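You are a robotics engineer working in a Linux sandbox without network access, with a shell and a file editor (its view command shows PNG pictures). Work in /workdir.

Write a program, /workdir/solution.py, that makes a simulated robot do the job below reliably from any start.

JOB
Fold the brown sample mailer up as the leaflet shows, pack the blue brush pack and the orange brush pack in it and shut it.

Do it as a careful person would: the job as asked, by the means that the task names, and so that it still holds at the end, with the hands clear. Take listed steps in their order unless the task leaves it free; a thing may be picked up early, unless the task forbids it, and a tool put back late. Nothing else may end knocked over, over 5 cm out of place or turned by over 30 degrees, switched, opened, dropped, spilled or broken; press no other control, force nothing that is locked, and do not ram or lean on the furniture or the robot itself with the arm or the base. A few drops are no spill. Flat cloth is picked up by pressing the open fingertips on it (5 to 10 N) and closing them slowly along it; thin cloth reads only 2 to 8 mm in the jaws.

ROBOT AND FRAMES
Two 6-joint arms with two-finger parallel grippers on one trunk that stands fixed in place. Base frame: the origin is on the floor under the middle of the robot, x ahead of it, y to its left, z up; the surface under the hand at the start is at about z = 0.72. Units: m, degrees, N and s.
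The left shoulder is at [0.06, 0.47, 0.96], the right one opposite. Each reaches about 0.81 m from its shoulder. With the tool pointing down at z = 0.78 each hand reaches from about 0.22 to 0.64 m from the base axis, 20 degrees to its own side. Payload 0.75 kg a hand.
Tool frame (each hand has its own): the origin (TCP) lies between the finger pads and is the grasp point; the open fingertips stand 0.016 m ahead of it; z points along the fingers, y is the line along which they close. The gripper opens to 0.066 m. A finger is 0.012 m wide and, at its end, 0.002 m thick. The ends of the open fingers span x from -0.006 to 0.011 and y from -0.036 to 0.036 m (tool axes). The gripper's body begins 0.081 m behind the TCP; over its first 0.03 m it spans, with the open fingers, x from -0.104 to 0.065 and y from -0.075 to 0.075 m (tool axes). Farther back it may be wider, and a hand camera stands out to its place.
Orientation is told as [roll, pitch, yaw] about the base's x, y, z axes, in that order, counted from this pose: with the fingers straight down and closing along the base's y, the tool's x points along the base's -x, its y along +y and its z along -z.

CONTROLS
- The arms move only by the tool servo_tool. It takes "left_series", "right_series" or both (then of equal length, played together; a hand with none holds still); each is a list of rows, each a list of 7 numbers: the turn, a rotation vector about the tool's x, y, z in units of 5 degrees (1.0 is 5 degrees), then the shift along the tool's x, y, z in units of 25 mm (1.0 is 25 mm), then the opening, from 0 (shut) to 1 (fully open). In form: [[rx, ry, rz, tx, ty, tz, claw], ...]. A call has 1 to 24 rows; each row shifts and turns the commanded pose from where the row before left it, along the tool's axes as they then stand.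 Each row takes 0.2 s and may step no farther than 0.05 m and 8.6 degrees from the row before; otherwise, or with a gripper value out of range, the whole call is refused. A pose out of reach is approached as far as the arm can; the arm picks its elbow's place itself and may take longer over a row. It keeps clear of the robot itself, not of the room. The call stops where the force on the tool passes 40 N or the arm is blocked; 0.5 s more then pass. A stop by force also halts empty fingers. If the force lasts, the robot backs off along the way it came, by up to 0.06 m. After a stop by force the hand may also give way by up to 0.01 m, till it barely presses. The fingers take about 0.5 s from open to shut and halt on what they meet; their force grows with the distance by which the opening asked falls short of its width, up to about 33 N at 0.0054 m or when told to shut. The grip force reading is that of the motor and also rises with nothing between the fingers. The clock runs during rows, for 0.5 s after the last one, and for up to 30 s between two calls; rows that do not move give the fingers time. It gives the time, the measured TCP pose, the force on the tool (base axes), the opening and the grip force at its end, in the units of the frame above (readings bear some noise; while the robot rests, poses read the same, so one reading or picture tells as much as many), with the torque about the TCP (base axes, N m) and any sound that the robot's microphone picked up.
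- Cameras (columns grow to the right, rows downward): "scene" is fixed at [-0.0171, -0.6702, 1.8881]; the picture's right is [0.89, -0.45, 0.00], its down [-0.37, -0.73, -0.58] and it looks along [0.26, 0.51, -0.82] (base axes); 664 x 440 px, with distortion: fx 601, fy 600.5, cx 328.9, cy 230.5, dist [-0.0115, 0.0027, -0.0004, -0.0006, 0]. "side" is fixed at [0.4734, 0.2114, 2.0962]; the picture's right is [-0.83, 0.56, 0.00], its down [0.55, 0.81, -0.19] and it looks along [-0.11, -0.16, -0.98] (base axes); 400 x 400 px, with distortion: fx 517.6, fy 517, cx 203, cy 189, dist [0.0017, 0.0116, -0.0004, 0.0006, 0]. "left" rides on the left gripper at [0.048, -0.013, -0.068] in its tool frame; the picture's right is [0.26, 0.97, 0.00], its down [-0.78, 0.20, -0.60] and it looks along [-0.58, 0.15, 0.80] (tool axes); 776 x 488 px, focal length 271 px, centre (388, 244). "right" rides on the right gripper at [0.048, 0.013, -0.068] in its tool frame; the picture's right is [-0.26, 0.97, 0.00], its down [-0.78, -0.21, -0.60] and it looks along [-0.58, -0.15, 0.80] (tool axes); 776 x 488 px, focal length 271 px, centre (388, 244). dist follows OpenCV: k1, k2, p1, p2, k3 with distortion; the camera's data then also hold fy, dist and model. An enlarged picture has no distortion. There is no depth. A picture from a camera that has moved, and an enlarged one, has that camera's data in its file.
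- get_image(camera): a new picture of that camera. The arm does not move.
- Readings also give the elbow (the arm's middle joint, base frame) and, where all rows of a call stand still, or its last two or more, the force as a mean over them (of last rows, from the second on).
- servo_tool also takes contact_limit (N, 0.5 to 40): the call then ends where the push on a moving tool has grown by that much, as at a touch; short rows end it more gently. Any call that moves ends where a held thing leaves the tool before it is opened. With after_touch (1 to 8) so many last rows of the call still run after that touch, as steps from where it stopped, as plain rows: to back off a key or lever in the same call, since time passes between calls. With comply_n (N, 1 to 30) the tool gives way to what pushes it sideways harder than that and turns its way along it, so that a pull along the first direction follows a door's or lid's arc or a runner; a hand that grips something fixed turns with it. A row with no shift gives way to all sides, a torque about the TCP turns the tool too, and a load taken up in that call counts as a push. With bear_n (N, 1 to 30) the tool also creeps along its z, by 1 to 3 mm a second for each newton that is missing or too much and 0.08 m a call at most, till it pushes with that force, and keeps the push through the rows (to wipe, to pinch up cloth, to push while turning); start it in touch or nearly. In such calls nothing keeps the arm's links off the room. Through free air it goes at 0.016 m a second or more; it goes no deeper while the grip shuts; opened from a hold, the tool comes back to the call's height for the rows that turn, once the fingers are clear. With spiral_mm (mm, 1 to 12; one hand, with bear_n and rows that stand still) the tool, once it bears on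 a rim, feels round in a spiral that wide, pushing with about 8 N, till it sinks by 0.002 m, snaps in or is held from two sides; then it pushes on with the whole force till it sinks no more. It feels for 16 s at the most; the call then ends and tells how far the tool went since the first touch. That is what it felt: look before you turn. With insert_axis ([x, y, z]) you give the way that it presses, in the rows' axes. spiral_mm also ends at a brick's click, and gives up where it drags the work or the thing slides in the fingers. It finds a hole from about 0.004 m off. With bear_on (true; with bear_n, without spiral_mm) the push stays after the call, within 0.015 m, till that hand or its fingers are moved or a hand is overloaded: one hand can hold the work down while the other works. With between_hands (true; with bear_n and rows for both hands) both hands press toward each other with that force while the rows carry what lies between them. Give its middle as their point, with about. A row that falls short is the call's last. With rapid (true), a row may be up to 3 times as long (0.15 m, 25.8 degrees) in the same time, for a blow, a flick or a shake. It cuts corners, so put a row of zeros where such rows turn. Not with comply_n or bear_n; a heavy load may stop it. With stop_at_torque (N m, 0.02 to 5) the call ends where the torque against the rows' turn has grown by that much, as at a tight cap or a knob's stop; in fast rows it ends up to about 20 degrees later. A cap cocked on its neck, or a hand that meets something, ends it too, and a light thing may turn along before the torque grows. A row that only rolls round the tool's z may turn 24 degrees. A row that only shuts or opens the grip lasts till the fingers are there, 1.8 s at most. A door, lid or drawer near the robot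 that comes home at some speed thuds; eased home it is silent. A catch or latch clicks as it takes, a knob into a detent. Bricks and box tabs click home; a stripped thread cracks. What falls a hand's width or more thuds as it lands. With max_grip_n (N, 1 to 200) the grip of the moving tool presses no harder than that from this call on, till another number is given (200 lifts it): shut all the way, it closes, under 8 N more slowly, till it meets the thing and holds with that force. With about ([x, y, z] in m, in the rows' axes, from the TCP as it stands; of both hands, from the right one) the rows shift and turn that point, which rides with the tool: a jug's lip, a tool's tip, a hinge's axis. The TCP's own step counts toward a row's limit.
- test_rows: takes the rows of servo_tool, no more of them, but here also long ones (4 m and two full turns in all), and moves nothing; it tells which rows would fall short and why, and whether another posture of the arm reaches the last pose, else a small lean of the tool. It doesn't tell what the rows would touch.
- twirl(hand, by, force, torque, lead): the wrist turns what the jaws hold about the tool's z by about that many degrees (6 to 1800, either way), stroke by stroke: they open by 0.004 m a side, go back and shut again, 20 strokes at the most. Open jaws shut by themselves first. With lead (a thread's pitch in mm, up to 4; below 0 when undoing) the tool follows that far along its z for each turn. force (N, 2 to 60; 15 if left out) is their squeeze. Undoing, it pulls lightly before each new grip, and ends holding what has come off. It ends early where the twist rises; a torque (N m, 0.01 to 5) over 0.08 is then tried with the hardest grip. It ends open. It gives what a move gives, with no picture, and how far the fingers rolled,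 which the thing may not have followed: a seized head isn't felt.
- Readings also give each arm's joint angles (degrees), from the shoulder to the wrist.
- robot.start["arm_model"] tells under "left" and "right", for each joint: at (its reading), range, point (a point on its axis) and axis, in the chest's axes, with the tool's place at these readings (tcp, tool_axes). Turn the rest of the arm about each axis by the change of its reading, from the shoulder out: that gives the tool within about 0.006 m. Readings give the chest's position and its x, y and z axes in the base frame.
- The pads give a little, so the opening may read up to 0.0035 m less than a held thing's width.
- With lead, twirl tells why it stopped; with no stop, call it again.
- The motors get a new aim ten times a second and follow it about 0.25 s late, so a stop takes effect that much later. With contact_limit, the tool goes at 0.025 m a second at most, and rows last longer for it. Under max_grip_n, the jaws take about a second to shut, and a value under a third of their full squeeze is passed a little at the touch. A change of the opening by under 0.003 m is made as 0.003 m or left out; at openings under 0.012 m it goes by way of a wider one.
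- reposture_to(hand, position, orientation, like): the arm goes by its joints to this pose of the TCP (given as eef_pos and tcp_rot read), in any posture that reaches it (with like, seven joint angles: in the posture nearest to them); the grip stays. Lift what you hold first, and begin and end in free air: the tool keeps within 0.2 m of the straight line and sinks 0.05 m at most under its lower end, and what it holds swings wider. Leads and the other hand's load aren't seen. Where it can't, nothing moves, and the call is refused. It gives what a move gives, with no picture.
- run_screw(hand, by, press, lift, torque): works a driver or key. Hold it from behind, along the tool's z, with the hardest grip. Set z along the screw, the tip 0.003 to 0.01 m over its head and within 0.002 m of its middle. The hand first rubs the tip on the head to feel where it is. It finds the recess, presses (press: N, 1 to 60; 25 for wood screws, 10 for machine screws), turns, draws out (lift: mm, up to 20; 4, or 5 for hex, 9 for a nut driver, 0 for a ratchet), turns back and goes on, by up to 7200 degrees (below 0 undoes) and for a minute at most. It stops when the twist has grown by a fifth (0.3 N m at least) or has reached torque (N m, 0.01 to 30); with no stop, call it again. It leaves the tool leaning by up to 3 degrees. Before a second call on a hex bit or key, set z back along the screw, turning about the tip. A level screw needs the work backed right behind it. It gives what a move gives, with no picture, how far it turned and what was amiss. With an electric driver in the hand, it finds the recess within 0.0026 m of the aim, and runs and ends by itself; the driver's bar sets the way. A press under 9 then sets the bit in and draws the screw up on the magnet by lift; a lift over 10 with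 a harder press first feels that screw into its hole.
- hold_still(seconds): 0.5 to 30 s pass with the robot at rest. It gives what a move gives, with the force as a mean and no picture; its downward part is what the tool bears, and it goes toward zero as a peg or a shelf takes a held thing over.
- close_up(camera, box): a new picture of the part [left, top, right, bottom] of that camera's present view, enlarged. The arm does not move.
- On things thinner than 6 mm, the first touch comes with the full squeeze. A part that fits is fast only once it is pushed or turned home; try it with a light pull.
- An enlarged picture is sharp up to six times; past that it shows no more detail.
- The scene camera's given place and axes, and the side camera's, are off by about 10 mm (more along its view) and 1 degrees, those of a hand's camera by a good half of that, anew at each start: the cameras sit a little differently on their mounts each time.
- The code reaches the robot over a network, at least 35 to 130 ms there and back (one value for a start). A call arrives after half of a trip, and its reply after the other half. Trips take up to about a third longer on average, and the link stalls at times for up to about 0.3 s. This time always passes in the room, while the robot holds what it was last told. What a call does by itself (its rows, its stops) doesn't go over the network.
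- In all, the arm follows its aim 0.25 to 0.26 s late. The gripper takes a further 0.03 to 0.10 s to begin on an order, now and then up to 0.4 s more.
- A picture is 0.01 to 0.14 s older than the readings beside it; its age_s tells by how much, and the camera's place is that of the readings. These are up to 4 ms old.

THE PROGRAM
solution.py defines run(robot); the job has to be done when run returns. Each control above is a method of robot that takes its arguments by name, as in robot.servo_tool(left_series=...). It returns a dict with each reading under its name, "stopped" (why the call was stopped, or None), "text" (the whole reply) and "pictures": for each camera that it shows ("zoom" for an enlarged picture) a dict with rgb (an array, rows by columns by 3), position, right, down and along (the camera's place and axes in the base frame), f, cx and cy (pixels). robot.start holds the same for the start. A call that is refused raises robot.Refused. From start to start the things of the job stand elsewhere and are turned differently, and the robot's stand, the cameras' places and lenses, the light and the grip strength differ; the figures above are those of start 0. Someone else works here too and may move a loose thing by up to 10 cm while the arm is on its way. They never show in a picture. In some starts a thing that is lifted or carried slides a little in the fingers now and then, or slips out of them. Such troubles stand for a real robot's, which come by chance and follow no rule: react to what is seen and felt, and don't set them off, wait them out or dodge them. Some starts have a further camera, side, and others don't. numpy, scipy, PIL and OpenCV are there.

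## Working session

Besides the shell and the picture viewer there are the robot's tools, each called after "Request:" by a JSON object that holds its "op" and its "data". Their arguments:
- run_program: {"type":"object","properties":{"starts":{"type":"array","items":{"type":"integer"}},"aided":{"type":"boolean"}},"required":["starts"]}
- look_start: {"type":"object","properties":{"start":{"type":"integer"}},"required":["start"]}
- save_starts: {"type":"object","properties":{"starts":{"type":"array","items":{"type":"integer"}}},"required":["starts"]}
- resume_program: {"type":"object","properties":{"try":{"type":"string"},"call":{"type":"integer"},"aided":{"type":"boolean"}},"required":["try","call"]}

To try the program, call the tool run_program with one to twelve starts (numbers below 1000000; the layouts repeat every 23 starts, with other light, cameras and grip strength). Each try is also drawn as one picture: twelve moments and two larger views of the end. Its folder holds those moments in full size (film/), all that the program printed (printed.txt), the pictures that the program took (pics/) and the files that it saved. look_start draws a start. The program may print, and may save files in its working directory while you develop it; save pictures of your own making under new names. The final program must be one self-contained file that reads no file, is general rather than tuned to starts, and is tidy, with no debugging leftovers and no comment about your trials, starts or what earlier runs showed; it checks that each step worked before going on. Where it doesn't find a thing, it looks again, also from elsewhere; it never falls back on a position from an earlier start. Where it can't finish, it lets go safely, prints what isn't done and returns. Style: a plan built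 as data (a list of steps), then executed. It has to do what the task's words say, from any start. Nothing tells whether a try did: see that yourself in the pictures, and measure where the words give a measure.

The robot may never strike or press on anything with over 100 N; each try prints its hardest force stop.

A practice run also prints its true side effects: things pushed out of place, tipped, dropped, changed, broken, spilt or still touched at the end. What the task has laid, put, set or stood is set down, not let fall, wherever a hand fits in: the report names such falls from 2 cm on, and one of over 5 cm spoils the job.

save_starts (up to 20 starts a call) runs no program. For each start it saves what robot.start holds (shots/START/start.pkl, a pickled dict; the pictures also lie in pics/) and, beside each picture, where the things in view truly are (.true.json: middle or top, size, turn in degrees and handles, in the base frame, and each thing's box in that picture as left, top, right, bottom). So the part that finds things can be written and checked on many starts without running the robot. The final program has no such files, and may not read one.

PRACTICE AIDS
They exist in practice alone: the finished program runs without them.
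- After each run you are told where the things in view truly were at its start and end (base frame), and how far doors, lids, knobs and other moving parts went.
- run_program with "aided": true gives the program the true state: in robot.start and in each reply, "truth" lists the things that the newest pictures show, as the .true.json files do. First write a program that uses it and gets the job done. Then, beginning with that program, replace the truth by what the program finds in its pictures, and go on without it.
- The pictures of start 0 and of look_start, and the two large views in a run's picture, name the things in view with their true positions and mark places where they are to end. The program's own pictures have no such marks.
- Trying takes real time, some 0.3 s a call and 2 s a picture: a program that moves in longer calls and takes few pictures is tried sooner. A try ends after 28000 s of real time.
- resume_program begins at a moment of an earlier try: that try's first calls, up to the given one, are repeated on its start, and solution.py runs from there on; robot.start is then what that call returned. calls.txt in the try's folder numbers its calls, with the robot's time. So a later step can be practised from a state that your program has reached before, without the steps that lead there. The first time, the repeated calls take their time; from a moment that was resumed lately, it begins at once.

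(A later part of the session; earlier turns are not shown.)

```bash
cd /workdir && cut -c1-190 runs/055_start12/log.txt | grep -v "travel\|steer"
```

```text
  ! taken
  ! taken
== 9 ear left back 491.4 230 real 0
start l[ 80 158  48] F[-2  0  2] w0  |m [0 0] 1 t0 
ear in l[31 54 23] F[-3  2  3] w0 back=72 fearL=95 bearL=152 |m [0 0] 1 t0 
ear done l[ 15 140 110] F[ 1 -1 -2] w0 fearL=83 bearL=90 |m [0 0] 1 t0 
== 10 ear left front 530.4 243 real 121
start l[-81 158  48] F[-2  1  2] w0  |m [0 1] 1 t0 
ear in l[-29  54  28] F[ 4 -1 -2] w0 fearL=157 |m [0 1] 1 t0 
ear done l[-13 140 111] F[ 1  0 -2] w0 fearL=93 |m [0 1] 1 t0 
== 11 raise_wall left 568.3 255 real 236
before l[-25 218  35] F[-2  1  1] w66 front=87 |m [ 4 -1] 1 t18 
in l[-24 185  34] F[-2  0  2] w66  |m [ 4 -1] 1 t18 
up l[  5  73 120] F[-1  1 -1] w66 outerL=89 topL=4 innerL=3 |m [ 3 -6] -0 t0 
raised l[  7 222 173] F[ 0 -1 -3] w66 outerL=46 topL=1 innerL=1 |m [ 2 -6] -0 t0 
== 12 lean left 108 (1,) 596.2 267 real 321
pushed l[ 29  67 159] F[ 4 -1  0] w0 front=88 back=93 lid=9 |m [-2  1] 1 t1 
   decay 0:83.5/1.4 3:83.5/1.4
== 13 roll_wall left 625.5 279 real 402
before l[  2 241  44] F[-2  0  2] w32 front=87 back=83 lid=1 |m [0 0] 1 t0 
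    roll4 l[  7 132  81] F[-2  1  1] w42 front=86.9 back=83.3 fearL=93.1 bearL=89.8 outerL=74.5 topL=1.6 innerL=1.3 g0 
    roll5 l[ 5 95 79] F[-1  1  2] w45 front=86.9 back=83.3 fearL=93.1 bearL=90.8 outerL=90.5 topL=8.2 innerL=6.5 g0 
    roll6 l[ 9 82 74] F[ 2  4 -1] w48 front=86.9 back=83.2 fearL=93.8 bearL=91.4 outerL=90.5 topL=29.4 innerL=12.1 g0 
    roll8 l[13 74 61] F[-2  4  0] w46 front=86.9 back=83.2 fearL=94.2 bearL=91.5 outerL=90.5 topL=70.1 innerL=11.5 g1 
    roll10 l[14 74 44] F[-3  7  5] w40 front=86.9 back=83.5 fearL=94.1 bearL=91.3 outerL=90.5 topL=90.3 innerL=31.3 g2 
    roll13 l[14 81 22] F[-1  3  4] w27 front=86.9 back=83.8 fearL=93.4 bearL=91.2 outerL=90.5 topL=90.8 innerL=69.6 g2 
    roll14 l[12 84 21] F[1 1 1] w20 front=87.0 back=83.5 fearL=91.6 bearL=90.0 outerL=89.6 topL=79.8 innerL=88.0 g3 
  ! stopped in row 3 (left hand): the held thing left the tool; the commanded pose is now the measured one
    roll15 l[12 88 22] F[ 2  0 -1] w14 front=86.8 back=83.2 fearL=89.7 bearL=89.7 outerL=89.7 topL=70.0 innerL=105.5 g2 
    roll16 l[13 90 22] F[ 2 -1  0] w9 front=86.8 back=83.2 fearL=89.9 bearL=89.9 outerL=90.3 topL=67.3 innerL=112.7 g19 
    eased l[13 89 23] F[ 1 -2  1] w12 front=86.5 back=83.1 fearL=89.5 bearL=89.5 outerL=89.8 topL=69.6 innerL=107.8 g1 
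== 14 wring left 654.7 295 real 495
  ! heard: click
    wring8 l[13 92 25] F[-1  5  4] w13 front=86.5 back=83.1 fearL=90.0 bearL=90.0 outerL=90.4 topL=80.1 innerL=100.2 g19 
    wring14 l[14 94 25] F[-1  7  6] w18 front=86.6 back=83.3 fearL=90.0 bearL=90.1 outerL=90.4 topL=81.5 innerL=98.8 g20 
    wring20 l[14 96 25] F[-3  8  7] w23 front=86.7 back=83.4 fearL=90.0 bearL=90.0 outerL=90.4 topL=82.4 innerL=98.0 g20 
    eased l[13 97 22] F[0 3 3] w25 front=87.2 back=87.9 fearL=90.0 bearL=90.0 outerL=90.4 topL=81.6 innerL=98.7 g8 
    open l[12 95 22] F[0 1 2] w36 front=87.2 back=88.0 fearL=89.4 bearL=89.4 outerL=89.6 topL=80.8 innerL=98.4 g0 
== 15 off_wall left 666.5 302 real 532
side done l[ -3  84 121] F[ 1  0 -2] w26 front=88 back=88 fearL=89 outerL=90 topL=80 innerL=99 |m [-1  3] 1 t1 
end 686.4 311 real 592
```

```bash
cd /workdir/dev && sed -n 1,36p sim.py | cut -c1-420; echo ...; sed -n 60,132p sim.py | cut -c1-300
```

```text
"""My own rough model of the cell, built from measurements; used to check motions before trying them."""
import sys,time,copy,mujoco
for _f in ('lib0','kin','model'): exec(open(f'/workdir/dev/{_f}.py').read())
from scipy.spatial import ConvexHull
LAY=json.load(open('/workdir/dev/lay.json'))
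SIM_KP=np.array([2.7,4.8,4.5,1.5,2.8,0.5]); SIM_SAG=np.array([0,0.2,0.13,0.3,0.3,0]); SIM_PLAY=np.array([0.19,0.45,0.1,0.22,0.27,0.22]); SIM_PL=np.array([0,0.1,0.1,0,0,0])
LONG={'front':'front wall','back':'back wall','lid':'lid','tuck':'tuck flap'}
for n,s in (('L','left'),('R','right')):
    for k,v in dict(fear='front ear',bear='back ear',wing='lid wing',outer='outer wall',top='wall top',inner='inner wall').items(): LONG[k+n]=s+' '+v
HLEN=dict(front=180,back=180,lid=164,tuck=157,fear=58,bear=58,wing=91,outer=106,top=97,inner=97)
EAR='ear'
def V(a): return ' '.join('%.6f'%x for x in np.ravel(a))
def build(lay,mu_t,mu_f,mu_c):
    mesh=[]; 
    def panel(n):
        par,h,ax,o=PANELS[n]; o=np.array(o,float)
        if n.startswith('inner'): o=np.array([p for p in o if abs(p[1])<226]); o[:,1]=np.clip(o[:,1],-224.2,224.2)
        o=o[ConvexHull(o).vertices]; area=ConvexHull(o).volume*1e-6
        v=np.array([(*p,z) for p in o for z in (-1.35,1.35)])/1000; mesh.append(f'<mesh name="{n}" vertex="{V(v)}"/>')
        g=f'<geom name="{n}" type="mesh" mesh="{n}" mass="{area*0.7}" friction="{mu_c}" rgba=".7 .5 .3 1"/>'
        if n=='front':
            g=''
            for k,o in enumerate(([(-51.5,90),(-113.9,90),(-113.9,11.5),(-105,7),(-51.5,7)],[(-51.5,-90),(-113.9,-90),(-113.9,-11.5),(-105,-7),(-51.5,-7)],[(-51.5,7),(-104.5,7),(-104.5,-7),(-51.5,-7)])):
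                v=np.array([(*p,z) for p in o for z in (-1.35,1.35)])/1000; mesh.append(f'<mesh name="front{k}" vertex="{V(v)}"/>'); g+=f'<geom name="front{k}" type="mesh" mesh="front{k}" mass="{ConvexHull(o).volume*0.7e-6}" friction="{mu_c}" rgba=".7 .5 .3 1"/>'
        if n=='floor': g=''.join(f'<geom name="floor{i}" type="box" pos="{x} {y} 0" size="{a} {b} .00135" mass="{4*a*b*0.7}" friction="{mu_c}" rgba=".7 .5 .3 1"/>' for i,(x,y,a,b) in enumerate([(0,0,.0109,.0848),(.0312,0,.0203,.0933),(-.0312,0,.0203,.0933),(0,.0915,.0109,.0018),(0,-.0915,.0109,.0018)]))
        if n.startswith('inner'): g+=f'<geom name="tab{n[-1]}" type="box" pos="0 {np.sign(o[0,1])*.2245} 0" size=".009 .0025 .0012" mass="1e-4" friction="{mu_c}" rgba=".7 .3 .3 1"/>'
        kids=''.join(panel(m) for m in NAMES if PANELS[m][0]==n)
        if par is None:
            x,y,a=lay['m']; return f'<body name="floor" pos="{x} {y} .72135" euler="0 0 {a}"><freejoint name="floor"/>{g}{kids}</body>'
        k=0.16*(HLEN[n.rstrip('LR')]/106)**0.5
        return f'<body name="{n}"><joint name="{n}" pos="{h[0]/1000} {h[1]/1000} 0" axis="{ax[0]} {ax[1]} 0" stiffness="{k}" damping="{k*0.03}" armature="4e-5" range="{-0.15 if n in ("lid","tuck") else -1.0} {2.8 if n[1:4]==EAR else 2.46}" solreflimit=".005 1" solimplimit=".99 .999 .001"/>{g}{kids}</body>'
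    blank=panel('floor')
    for sg,nm in ((1,'p'),(-1,'m')):
        v=[(x,sg*y,z) for z,xs,ys in ((16,(-1,9),(0,2)),(-4,(-9,16),(0,10.6))) for x in xs for y in ys]; mesh.append(f'<mesh name="tip{nm}" vertex="{V(np.array(v)/1000)}"/>')
        v=[(x,sg*y,z) for z,xs,ys in ((-4,(-9,16),(1,10.6)),(-40,(-24,30),(4.4,26)),(-50,(-28,34),(5,26)),(-70,(-28,34),(6.7,26))) for x in xs for y in ys]; mesh.append(f'<mesh name="fin{nm}" vertex="{V(np.array(v)/1000)}"/>')
    arms=''; act=''; eq=''; exc=''
...
    def __init__(s,n,err=0,seed=0,mu_t=0.5,mu_f=0.5,mu_c=0.5):
        s.m=m=mujoco.MjModel.from_xml_string(build(LAY[n],mu_t,mu_f,mu_c)); s.d=d=mujoco.MjData(m); rng=np.random.default_rng(seed)
        s.hq=np.array([m.joint(k).qposadr[0] for k in HINGES]); s.set=np.zeros(len(HINGES)); s.latched=set(); s.worked=np.zeros(len(HINGES)); s.hj=np.array([m.joint(k).id for k in HINGES]); s.k0=m.jnt_stiffness[s.hj].copy()
        s.qi={h:np.array([m.joint(h+str(i)).qposadr[0] for i in range(6)]) for h in ('left','right')}; s.vi={h:np.array([m.joint(h+str(i)).dofadr[0] for i in range(6)]) for h in s.qi}
        s.ai={h:m.actuator(h+'0').id for h in s.qi}; s.bias={h:rng.normal(0,1,6)*err*np.array([.08,.08,.08,.2,.2,.4]) for h in s.qi}
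        s.cmd={'left':(np.array([.33,.12,1.04]),R0),'right':(np.array([.39,-.25,1.04]),R0)}; s.aim={}; s.now={}; s.claw={}; s.jaw={}; s.hits={}; s.label=''; s.calls=0; s.frames=[]
        for h in s.qi:
            s.aim[h]=ik(h,*s.cmd[h]); s.now[h]=s.aim[h].copy(); d.qpos[s.qi[h]]=np.radians(s.aim[h]+s.bias[h]); s.claw[h]=1; s.jaw[h]=0.033
            for k in 'pm': d.qpos[m.joint(h+'f'+k).qposadr[0]]=0.033
        s.gname=[m.geom(i).name.replace('front0','front').replace('front1','front').replace('front2','front').rstrip('01234') for i in range(m.ngeom)]; s.maxgrip={h:200 for h in s.qi}
        s.wait(0.5); d.time=0; s.start=s.reply(None)
    def state(s): return copy.deepcopy(({k:v for k,v in s.__dict__.items() if k not in('m','d','frames','start','gname')},s.d.qpos.copy(),s.d.qvel.copy(),s.d.time))
    def restore(s,st): st[0].pop('gname',0); s.__dict__.update(copy.deepcopy(st[0])); s.d.qpos[:]=st[1]; s.d.qvel[:]=st[2]; s.d.time=st[3]; s.wait(0.1); s.start=s.reply(None)
    def wait(s,T):
        m,d=s.m,s.d
        for _ in range(int(round(T/0.1))):
            ff={}
            for h in s.qi:
                g=gravity(h,s.now[h]); ff[h]=SIM_SAG*g+np.array([0,0.15,-0.1,0,0,0])+s.bias[h]; m.dof_frictionloss[s.vi[h]]=SIM_KP*(SIM_PLAY+SIM_PL*abs(g))
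                F=min(45,s.maxgrip[h]); m.actuator_forcerange[s.ai[h]+6]=(-F,66)
            for k in range(5):
                for h in s.qi:
                    s.now[h]+=(s.aim[h]-s.now[h])*0.16; d.ctrl[s.ai[h]:s.ai[h]+6]=np.radians(s.now[h]+ff[h])
                    v=0.0013 if s.maxgrip[h]>100 else 0.0006
                    s.jaw[h]+=np.clip((s.claw[h]*0.033 if s.claw[h]>0.001 else -0.003)-s.jaw[h],-v,v); d.ctrl[s.ai[h]+6]=s.jaw[h]
                th=np.degrees(d.qpos[s.hq]); e=th-s.set
                up=0.53*th-4; dn=th+np.maximum(8,0.3*s.set+8)
                s.set=np.where(e>0,np.maximum(s.set,up),np.minimum(s.set,dn)); s.set+=np.where(e>0,np.maximum(0.6*th-s.set,0),0)*0.02/2
                s.worked=np.maximum(s.worked,th); m.jnt_stiffness[s.hj]=s.k0*(0.5+1.25*np.exp(-s.worked/30))
                for n in 'LR':
                    i=[HINGES.index(k+n) for k in ('outer','top','inner')]
                    if n not in s.latched and th[i[0]]>84 and th[i].sum()>268 and th[i[1:]].sum()>176 and th[i[1]]>76: s.latched.add(n); s.sound='click'
                    if n in s.latched: s.set[i]=(92,92,92)
                m.qpos_spring[s.hq]=np.radians(s.set); mujoco.mj_step(m,d,10)
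            s.scan()
    def scan(s):
        f=np.zeros(6); s.F={h:np.zeros(3) for h in s.qi}; tot={}
        for i,(a,b) in enumerate(s.d.contact.geom):
            A,B=s.gname[a],s.gname[b]; arm=[x.split('.')[0] in s.qi for x in (A,B)]
            if not any(arm) and not any(x.startswith(('tray','leaflet','platform')) for x in (A,B)): continue
            mujoco.mj_contactForce(s.m,s.d,i,f); F=s.d.contact.frame[i].reshape(3,3).T@f[:3]
            if arm[0]: s.F[A.split('.')[0]]-=F
            if arm[1]: s.F[B.split('.')[0]]+=F
            if not any(arm) and {A.split('.')[0],B.split('.')[0]}<={'tray','table','blue','orange'}: continue
            k=tuple(x for x in ((A,B) if arm[0] else (B,A))); tot[k]=tot.get(k,0)+f[0]
        for k,v in tot.items(): s.hits[k]=max(s.hits.get(k,0),v)
        s.touch=tot
    def report(s):
        t=' '.join('%s>%s:%.0f'%(a.replace('left','L').replace('right','R'),b,v) for (a,b),v in s.hits.items() if v>0.15); s.hits={}; return t
    def truth(s):
        d=s.d; out=[]
        for n,nm,off in (('floor','brown sample mailer',-90),('blue','blue brush pack',0),('orange','orange brush pack',0),('tray','black sample tray',0)):
            b=d.body(n); R=b.xmat.reshape(3,3); out.append(dict(name=nm,centre=b.xpos.tolist(),yaw=np.degrees(np.arctan2(R[1,0],R[0,0]))+off,tilt=np.degrees(np.arccos(min(1,R[2,2])))))
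        return out+[dict(name='brown sample mailer '+LONG[n],now=a) for n,a in zip(HINGES,np.degrees(d.qpos[s.hq]))]
    def reply(s,stop):
        r=dict(stopped=stop,text='stopped: '+stop if stop else '',clock=s.d.time,truth=s.truth(),pictures={}); r['text']+=s.__dict__.pop('sound',''); s.calls+=1
        if not r['text']: r['text']='clock'
        for h in s.qi:
            q=np.degrees(s.d.qpos[s.qi[h]])-s.bias[h]; p,R=fk(h,q)
            r.update({h+'_eef_pos':p.tolist(),h+'_tcp_rot':R2rpy(R).tolist(),h+'_wrist_force':s.F[h].tolist(),h+'_wrist_torque':[0,0,0],h+'_grip_width':max(0,2*s.d.qpos[s.m.joint(h+'fp').qposadr[0]]),h+'_gripper_force':max(0,-s.d.actuator_force[s.ai[h]+6]/2),h+'_joint angles':[*q[:2],0,*q[2:]]})
        return r
    def solve(s,h,p,R,like=None):
        Q=[ik(h,p,R,f) for f in (False,True)]; near=s.aim[h] if like is None else np.delete(like,2)
        if Q[0] is None: raise RuntimeError(h+' out of reach')
        q=min(Q,key=lambda q:np.abs(q-near).sum())
        if abs(q[4])<0.05: q[5]+=q[3]-near[3]; q[3]=near[3]
        if (q<[-175,-104,2,-175,-105,-175]).any() or (q>[175,70,178,175,126,175]).any(): raise RuntimeError(f'{h} joint limit {q.round()}')
        B=p+np.array([(x,y,-70) for x in (-30,30) for y in (-76,76)]+[(66,0,-72),(-104,0,-110)])@R.T/1000
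        if np.maximum(B[:,0]-0.174,B[:,2]-0.85).min()<0: raise RuntimeError(f'{h} meets the body')
        return q
    def servo_tool(s,left_series=None,right_series=None,max_grip_n=None,**kw):
        ser={h:v for h,v in (('left',left_series),('right',right_series)) if v}; n=len(next(iter(ser.values()))); assert n<=24 and not kw,kw
        for h in ser:
```

```bash
cd /workdir/dev; ls -la; wc -l *.py; cat go.py
```

```text
total 440
drwxr-xr-x 2 agent agent  4096 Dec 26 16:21 .
drwxr-xr-x 7 agent agent  4096 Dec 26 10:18 ..
-rw-r--r-- 1 agent agent   661 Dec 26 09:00 CAL.pkl
-rwxr-xr-x 1 agent agent   631 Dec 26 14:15 all.sh
-rw-r--r-- 1 agent agent 85975 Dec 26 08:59 cal.pkl
-rw-r--r-- 1 agent agent   523 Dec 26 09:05 cals.py
-rw-r--r-- 1 agent agent  2833 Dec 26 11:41 clr.py
-rw-r--r-- 1 agent agent   967 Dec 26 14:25 drv.py
-rw-r--r-- 1 agent agent  1122 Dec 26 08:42 e1.py
-rw-r--r-- 1 agent agent  1376 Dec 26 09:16 e10.py
-rw-r--r-- 1 agent agent   990 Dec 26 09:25 e11.py
-rw-r--r-- 1 agent agent  1840 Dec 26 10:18 e12.py
-rw-r--r-- 1 agent agent  2161 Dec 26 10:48 e13.py
-rw-r--r-- 1 agent agent  1305 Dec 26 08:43 e2.py
-rw-r--r-- 1 agent agent   382 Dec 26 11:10 e20.py
-rw-r--r-- 1 agent agent   721 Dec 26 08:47 e3.py
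-rw-r--r-- 1 agent agent  1035 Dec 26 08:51 e4.py
-rw-r--r-- 1 agent agent   322 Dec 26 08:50 e5.py
-rw-r--r-- 1 agent agent  1861 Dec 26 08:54 e6.py
-rw-r--r-- 1 agent agent  1324 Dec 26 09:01 e7.py
-rw-r--r-- 1 agent agent  1109 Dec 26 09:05 e8.py
-rw-r--r-- 1 agent agent  1386 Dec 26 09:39 e9.py
-rw-r--r-- 1 agent agent  2941 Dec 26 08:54 flatfit.py
-rw-r--r-- 1 agent agent   984 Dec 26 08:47 g.py
-rw-r--r-- 1 agent agent  1633 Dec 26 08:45 geo.py
-rw-r--r-- 1 agent agent   778 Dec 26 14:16 go.py
-rw-r--r-- 1 agent agent  1636 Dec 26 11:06 kin.py
-rwxr-xr-x 1 agent agent    54 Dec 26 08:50 last.sh
-rw-r--r-- 1 agent agent  3711 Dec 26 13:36 lay.json
-rw-r--r-- 1 agent agent  1535 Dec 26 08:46 lay.py
-rw-r--r-- 1 agent agent  1527 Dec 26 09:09 lay2.py
-rw-r--r-- 1 agent agent  1612 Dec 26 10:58 lay3.py
-rw-r--r-- 1 agent agent  2907 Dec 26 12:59 lib0.py
-rw-r--r-- 1 agent agent  1759 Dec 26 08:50 lib1.py
-rw-r--r-- 1 agent agent  4551 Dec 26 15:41 look.py
-rwxr-xr-x 1 agent agent    61 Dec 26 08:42 mk.sh
-rw-r--r-- 1 agent agent  4080 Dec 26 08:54 model.py
-rw-r--r-- 1 agent agent   674 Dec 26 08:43 mont.py
-rw-r--r-- 1 agent agent 11775 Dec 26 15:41 motion.py
-rw-r--r-- 1 agent agent  6583 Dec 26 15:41 plan.py
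-rw-r--r-- 1 agent agent  1170 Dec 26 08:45 rect.py
-rw-r--r-- 1 agent agent  3104 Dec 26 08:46 rect2.py
-rw-r--r-- 1 agent agent  2111 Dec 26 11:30 region.py
-rw-r--r-- 1 agent agent  1282 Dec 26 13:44 rem.py
-rw-r--r-- 1 agent agent  9792 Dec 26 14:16 see.py
-rw-r--r-- 1 agent agent 17402 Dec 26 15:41 sim.py
-rw-r--r-- 1 agent agent 17268 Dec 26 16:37 steps.py
-rw-r--r-- 1 agent agent 15088 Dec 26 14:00 steps_old1.py
-rw-r--r-- 1 agent agent 16204 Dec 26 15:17 steps_old2.py
-rw-r--r-- 1 agent agent  1027 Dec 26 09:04 t.py
-rw-r--r-- 1 agent agent  1238 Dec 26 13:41 t10.py
-rw-r--r-- 1 agent agent   912 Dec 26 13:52 t11.py
-rw-r--r-- 1 agent agent  1338 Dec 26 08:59 t2.py
-rw-r--r-- 1 agent agent  1447 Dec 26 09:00 t3.py
-rw-r--r-- 1 agent agent  1005 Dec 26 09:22 t4.py
-rw-r--r-- 1 agent agent   815 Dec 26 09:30 t5.py
-rw-r--r-- 1 agent agent   766 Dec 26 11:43 t6.py
-rw-r--r-- 1 agent agent  1274 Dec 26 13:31 t7.py
-rw-r--r-- 1 agent agent  1174 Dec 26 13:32 t8.py
-rw-r--r-- 1 agent agent   763 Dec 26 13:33 t9.py
-rw-r--r-- 1 agent agent   666 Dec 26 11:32 top.py
-rw-r--r-- 1 agent agent  2980 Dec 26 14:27 track.py
-rw-r--r-- 1 agent agent   608 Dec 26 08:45 true_poses.npy
-rw-r--r-- 1 agent agent  1134 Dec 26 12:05 x1.py
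-rw-r--r-- 1 agent agent   455 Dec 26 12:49 x2.py
-rw-r--r-- 1 agent agent   193 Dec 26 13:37 x3.py
-rw-r--r-- 1 agent agent    11 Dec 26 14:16 x4.py
-rw-r--r-- 1 agent agent   750 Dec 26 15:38 x5.py
-rw-r--r-- 1 agent agent  2695 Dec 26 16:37 x6.py
-rw-r--r-- 1 agent agent  1141 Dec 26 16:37 x7.py
     1 cals.py
    37 clr.py
    15 drv.py
    17 e1.py
    22 e10.py
    15 e11.py
    29 e12.py
    30 e13.py
    19 e2.py
     8 e20.py
    13 e3.py
    14 e4.py
     6 e5.py
    29 e6.py
    18 e7.py
    16 e8.py
    23 e9.py
    42 flatfit.py
    17 g.py
    33 geo.py
     7 go.py
    25 kin.py
    22 lay.py
    22 lay2.py
    28 lay3.py
    53 lib0.py
    30 lib1.py
    52 look.py
    66 model.py
    12 mont.py
   166 motion.py
    78 plan.py
    20 rect.py
    48 rect2.py
    29 region.py
    28 rem.py
   130 see.py
   182 sim.py
   202 steps.py
   188 steps_old1.py
   188 steps_old2.py
    21 t.py
    19 t10.py
    18 t11.py
    20 t2.py
    21 t3.py
    16 t4.py
    12 t5.py
    11 t6.py
    16 t7.py
    14 t8.py
     8 t9.py
    10 top.py
    38 track.py
    15 x1.py
     6 x2.py
     5 x3.py
     1 x4.py
    15 x5.py
    31 x6.py
    14 x7.py
  2291 total
"""go.py start|rundir from to [shot-from] [extra files]: build solution.py for a remote test"""
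import sys,base64,pickle,glob
w,a,z=sys.argv[1],int(sys.argv[2]),int(sys.argv[3]); shot=int(sys.argv[4]) if len(sys.argv)>4 else a; st=''; start=w
if a:
    d=glob.glob(f'/workdir/runs/{w}*')[0]; f=glob.glob(f'{d}/**/st{a}.pkl',recursive=True)[0]; raw=open(f,'rb').read(); st=base64.b64encode(raw).decode(); start=d.split('start')[-1]; print('resume',d,'call',pickle.loads(raw)[0])
src=''.join(open(f'/workdir/dev/{f}.py').read()+'\n' for f in ['lib0','kin','model','motion','plan','see','look','track','steps']+sys.argv[5:]+['rem'])
open('/workdir/solution.py','w').write(src+f'STATE={st!r}; FROM={a}; TO={z}; SHOT={shot}; START={int("".join(c for c in start if c.isdigit()))}\n')
```

```bash
cd /workdir/dev; cat lib0.py kin.py model.py
```

```text
import numpy as np, json, pickle, cv2
from scipy.spatial.transform import Rotation as Rot
from PIL import Image
np.set_printoptions(precision=4,suppress=True,linewidth=160)
R0=np.diag([-1.,1.,-1.])
def rpy2R(r): return Rot.from_euler('xyz',r,degrees=True).as_matrix()@R0
def R2rpy(R): return Rot.from_matrix(R@R0).as_euler('xyz',degrees=True)
def rv(R): return Rot.from_matrix(R).as_rotvec()
def ex(v): return Rot.from_rotvec(v).as_matrix()
def unit(v): v=np.asarray(v,float); return v/np.linalg.norm(v)
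def odd(r):
    for l in r['text'].split('\n'):
        if not l.startswith(('left_','right_','clock','chest','left joints allow','right joints allow')) and 'of its own' not in l: print('  !',l)
class Bot:
    def __init__(s,robot):
        s.r=robot; s.last=robot.start; s.cmd={}; s.claw={}
        for h in ('left','right'):
            s.cmd[h]=s.pose(h); s.claw[h]=min(1,s.last[h+'_grip_width']/0.066)
    def pose(s,h): return np.array(s.last[h+'_eef_pos']),rpy2R(s.last[h+'_tcp_rot'])
    def rows(s,h,wps,step=0.03,ang=7):
        p,R=s.cmd[h]; c=s.claw[h]; out=[]
        for w in wps:
            p1=p if w[0] is None else np.array(w[0],float); R1=R if w[1] is None else w[1]; c1=c if len(w)<3 or w[2] is None else w[2]
            d=rv(R.T@R1); n=int(max(1,np.ceil(np.linalg.norm(p1-p)/step),np.ceil(np.degrees(np.linalg.norm(d))/ang)))
            dp=(p1-p)/n
            for i in range(n):
                out.append(list(np.degrees(d/n)/5)+list(R.T@dp/0.025)+[c1]); R=R@ex(d/n); p=p+dp
            c=c1
        s.cmd[h]=(p,R); s.claw[h]=c
        return out
    def go(s,left=None,right=None,step=0.03,ang=7,**kw):
        ser={h:s.rows(h,w,step,ang) for h,w in (('left',left),('right',right)) if w}
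        n=max(len(v) for v in ser.values())
        for h,v in ser.items(): v+= [[0]*6+[v[-1][6]]]*(n-len(v))
        for i in range(0,n,24):
            s.last=s.r.servo_tool(**{h+'_series':[[float(x) for x in r] for r in v[i:i+24]] for h,v in ser.items()},**kw)
            odd(s.last)
            if 'out of reach' in s.last['text']: raise RuntimeError('short')
            if s.last['stopped']: break
        return s.last
    def err(s,h):
        p,R=s.pose(h); pc,Rc=s.cmd[h]
        return 'err mm %s deg %s F %s'%(np.round((p-pc)*1000,1),np.round(np.degrees(rv(R@Rc.T)),1),s.last[h+'_wrist_force'])
def proj(pic,P):
    d=np.asarray(P)-pic['position']; z=d@pic['along']
    return np.stack([pic['cx']+pic['f']*(d@pic['right'])/z,pic['cy']+pic['f']*(d@pic['down'])/z],-1)
def zoom_at(robot,cam,P,half):
    pic=robot.start['pictures'][cam]; u=proj(pic,P); h,w=pic['rgb'].shape[:2]
    r=half*pic['f']/((P-pic['position'])@pic['along']); ry=r*h/w
    cx=np.clip(u[0],r,w-r); cy=np.clip(u[1],ry,h-ry)
    return robot.close_up(camera=cam,box=[int(cx-r),int(cy-ry),int(cx+r),int(cy+ry)])
def frame(z,y):
    z=unit(z); y=unit(y-z*(np.dot(y,z))); return np.stack([np.cross(y,z),y,z],1)
UP,FORE,HAND=np.hypot(.3,.06),.3,.1997
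BEND=np.degrees(np.arctan2(.06,.3))
def ik(h,p,R,flip=False):
    """joint angles (6) as read, for the wrist-down posture; None if out of reach"""
    sg=1 if h=='left' else -1
    w=np.asarray(p)-HAND*R[:,2]-[.06,.47*sg,.96]
    az=np.arctan2(w[1],w[0]); r=np.hypot(w[0],w[1]); d=np.hypot(r,w[2])
    c=(d*d-UP*UP-FORE*FORE)/(2*UP*FORE)
    if abs(c)>1: return None
    e=np.arccos(c); a=np.arctan2(r,w[2])-np.arctan2(FORE*np.sin(e),UP+FORE*np.cos(e))
    F=ex([0,0,az])@ex([0,a+e,0])   # z along the forearm
    Q=F.T@R
    q6=np.arccos(np.clip(Q[2,2],-1,1)); q5=np.arctan2(Q[1,2],Q[0,2]); q7=np.arctan2(Q[2,1],-Q[2,0])
    if flip: q5,q6,q7=q5-np.sign(q5)*np.pi,-q6,q7-np.sign(q7)*np.pi
    return np.array([-sg*np.degrees(az),np.degrees(a)-BEND,np.degrees(e)+BEND,-sg*np.degrees(q5),np.degrees(q6),-np.degrees(q7)*sg])
def fk(h,q,full=False):
    sg=1 if h=='left' else -1; a=np.radians(q); p=np.array([.06,.47*sg,.96]); R=np.eye(3); J=[]
    for ax,ang,off in (((0,0,-sg),a[0],(0,0,0)),((0,1,0),a[1],(.06,0,.3)),((0,1,0),a[2],(0,0,.3)),((0,0,-sg),a[3],(0,0,0)),((0,1,0),a[4],(0,0,HAND)),((0,0,-sg),a[5],(0,0,0))):
        J.append((p,R@ax)); R=R@ex(np.array(ax)*ang); p=p+R@off
    return (p,R,J) if full else (p,R)
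def gravity(h,q):
    """torque of gravity about each joint"""
    p,R,J=fk(h,q,True); sh,el,wr=J[1][0],J[2][0],J[4][0]
    mass=[(0.79,sh+(el-sh)*0.68,1),(0.32,el+(wr-el)*0.35,2),(0.41,el+(wr-el)*0.84,3),(0.115,wr+R[:,2]*0.047,4),(0.6,p+R@[-0.012,0,-0.095],5)]
    return np.array([sum(m*np.cross(c-o,[0,0,-9.81])@ax for m,c,k in mass if k>=j) for j,(o,ax) in enumerate(J)])
from scipy.ndimage import map_coordinates, gaussian_filter1d
THICK=0.0027
def _mirror(half): return half+[(x,-y) for x,y in half[::-1]]
def _panels():
    """name -> (parent, hinge point, hinge axis, outline); mm, on the flat blank"""
    P={'floor':(None,(0,0),(0,1),_mirror([(-51.5,93.3),(51.5,93.3)])),
       'front':('floor',(-51.5,0),(0,1),_mirror([(-51.5,90),(-113.9,90),(-113.9,11.5),(-108,10),(-103.5,4.5)])),
       'back':('floor',(51.5,0),(0,-1),_mirror([(51.5,90),(114.5,90)])),
       'lid':('back',(114.5,0),(0,-1),_mirror([(114.5,82),(214.1,82)])),
       'tuck':('lid',(214.1,0),(0,-1),_mirror([(214.1,78.6),(251,78.6),(259,77),(265.5,72.5),(270.3,66),(272,58)]))}
    for n,s in (('L',1),('R',-1)):
        def add(name,parent,y,pts): P[name+n]=(parent,(0,s*y),(s,0),[(a,s*b) for a,b in pts])
        ear=[(54.8,90),(54.8,134),(58.8,138),(96.5,138),(111,113),(112.6,90)]
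        add('fear','front',90,[(-a,b) for a,b in ear]); add('bear','back',90,ear)
        add('wing','lid',82,[(117.5,82),(118.5,91),(122,101),(128,111),(136,119.5),(147,128.5),(160,137),(189.3,137),(209,82)])
        add('outer','floor',93.3,[(-52.9,93.3),(52.9,93.3),(52.9,156.3),(-52.9,156.3)])
        add('top','outer'+n,156.3,[(-48.8,156.3),(48.8,156.3),(48.6,163),(-48.6,163)])
        add('inner','top'+n,163,[(-48.6,163),(48.6,163),(46,224.8),(10,224.8),(8.5,227.8),(-8.5,227.8),(-10,224.8),(-46,224.8)])
    return P
PANELS=_panels(); NAMES=list(PANELS); HINGES=NAMES[1:]
def rot(axis,a):
    x,y,z=axis; K=np.array([[0,-z,y],[z,0,-x],[-y,x,0.]]); return np.eye(3)+np.sin(a)*K+(1-np.cos(a))*K@K
def panel_frames(ang):
    """rotation and shift that take each panel's flat points (mid plane z=0) to the mailer's frame"""
    Rs,ts={},{}
    for n,(par,h,ax,_) in PANELS.items():
        if par is None: Rs[n],ts[n]=np.eye(3),np.array([0,0,THICK/2]); continue
        r=rot((*ax,0),np.radians(ang.get(n,0))); h=np.array([*h,0])/1000
        Rs[n]=Rs[par]@r; ts[n]=ts[par]+Rs[par]@(h-r@h)
    return np.array([Rs[n] for n in NAMES]),np.array([ts[n] for n in NAMES])
def _samples(step=5.):
    S=[]; masks=np.zeros((len(NAMES),420,480),np.uint8)
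    for i,n in enumerate(NAMES):
        poly=np.array(PANELS[n][3],float)
        cv2.fillPoly(masks[i],[np.round((poly[:,::-1]+[240,130])*16).astype(np.int32)],1,shift=4)
        sgn=np.sign(np.sum(poly[:,0]*np.roll(poly[:,1],-1)-poly[:,1]*np.roll(poly[:,0],-1)))
        loops=[(poly,sgn)]
        if n=='floor': loops+=[(np.array([(-10.9,s*87.7-2.1),(10.9,s*87.7-2.1),(10.9,s*87.7+2.1),(-10.9,s*87.7+2.1)]),-1) for s in (1,-1)]
        for pl,sg in loops:
            for a,b in zip(pl,np.roll(pl,-1,0)):
                L=np.linalg.norm(b-a); d=(b-a)/L; k=max(1,int(round(L/step)))
                for u in (np.arange(k)+.5)/k:
                    p=a+u*(b-a); hinge=-1
                    for j,m in enumerate(NAMES):
                        par,h,ax,o=PANELS[m]
                        if par and (m==n or par==n) and abs(d@ax)>.999 and abs((p-h)@[ax[1],ax[0]])<.2 and sg==sgn and pl is poly:
                            along=np.array(o)@ax
                            if along.min()<p@ax<along.max(): hinge=j
                    S.append((i,*p,*d,sg*d[1],-sg*d[0],hinge))
    S=np.array(S); z=np.zeros((len(S),1))
    return S[:,0].astype(int),np.hstack([S[:,1:3]/1000,z]),np.hstack([S[:,3:5],z]),np.hstack([S[:,5:7],z]),S[:,7].astype(int),masks
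S_PANEL,S_POINT,S_DIR,S_OUT,S_HINGE,MASKS=_samples()
def hidden(P,eye,Rs,ts,own,slack=0.002):
    """which points are hidden from the eye by a panel"""
    out=np.zeros(len(P),bool); far=np.linalg.norm(P-eye,axis=1)
    for i in range(len(NAMES)):
        e=(eye-ts[i])@Rs[i]; q=(P-ts[i])@Rs[i]
        with np.errstate(all='ignore'): u=e[2]/(e[2]-q[:,2])
        ok=(u>0)&((1-u)*far>slack)&(own!=i)
        h=np.round((e+np.where(ok,u,0)[:,None]*(q-e))[:,:2]*1000+[130,240]).astype(int)
        ok&=(h>=0).all(1)&(h<[420,480]).all(1)
        out[ok]|=MASKS[i,h[ok,0],h[ok,1]]>0
    return out
def brownness(rgb):
    g=cv2.GaussianBlur(rgb.astype(np.float32),(0,0),0.7)
    return g
```

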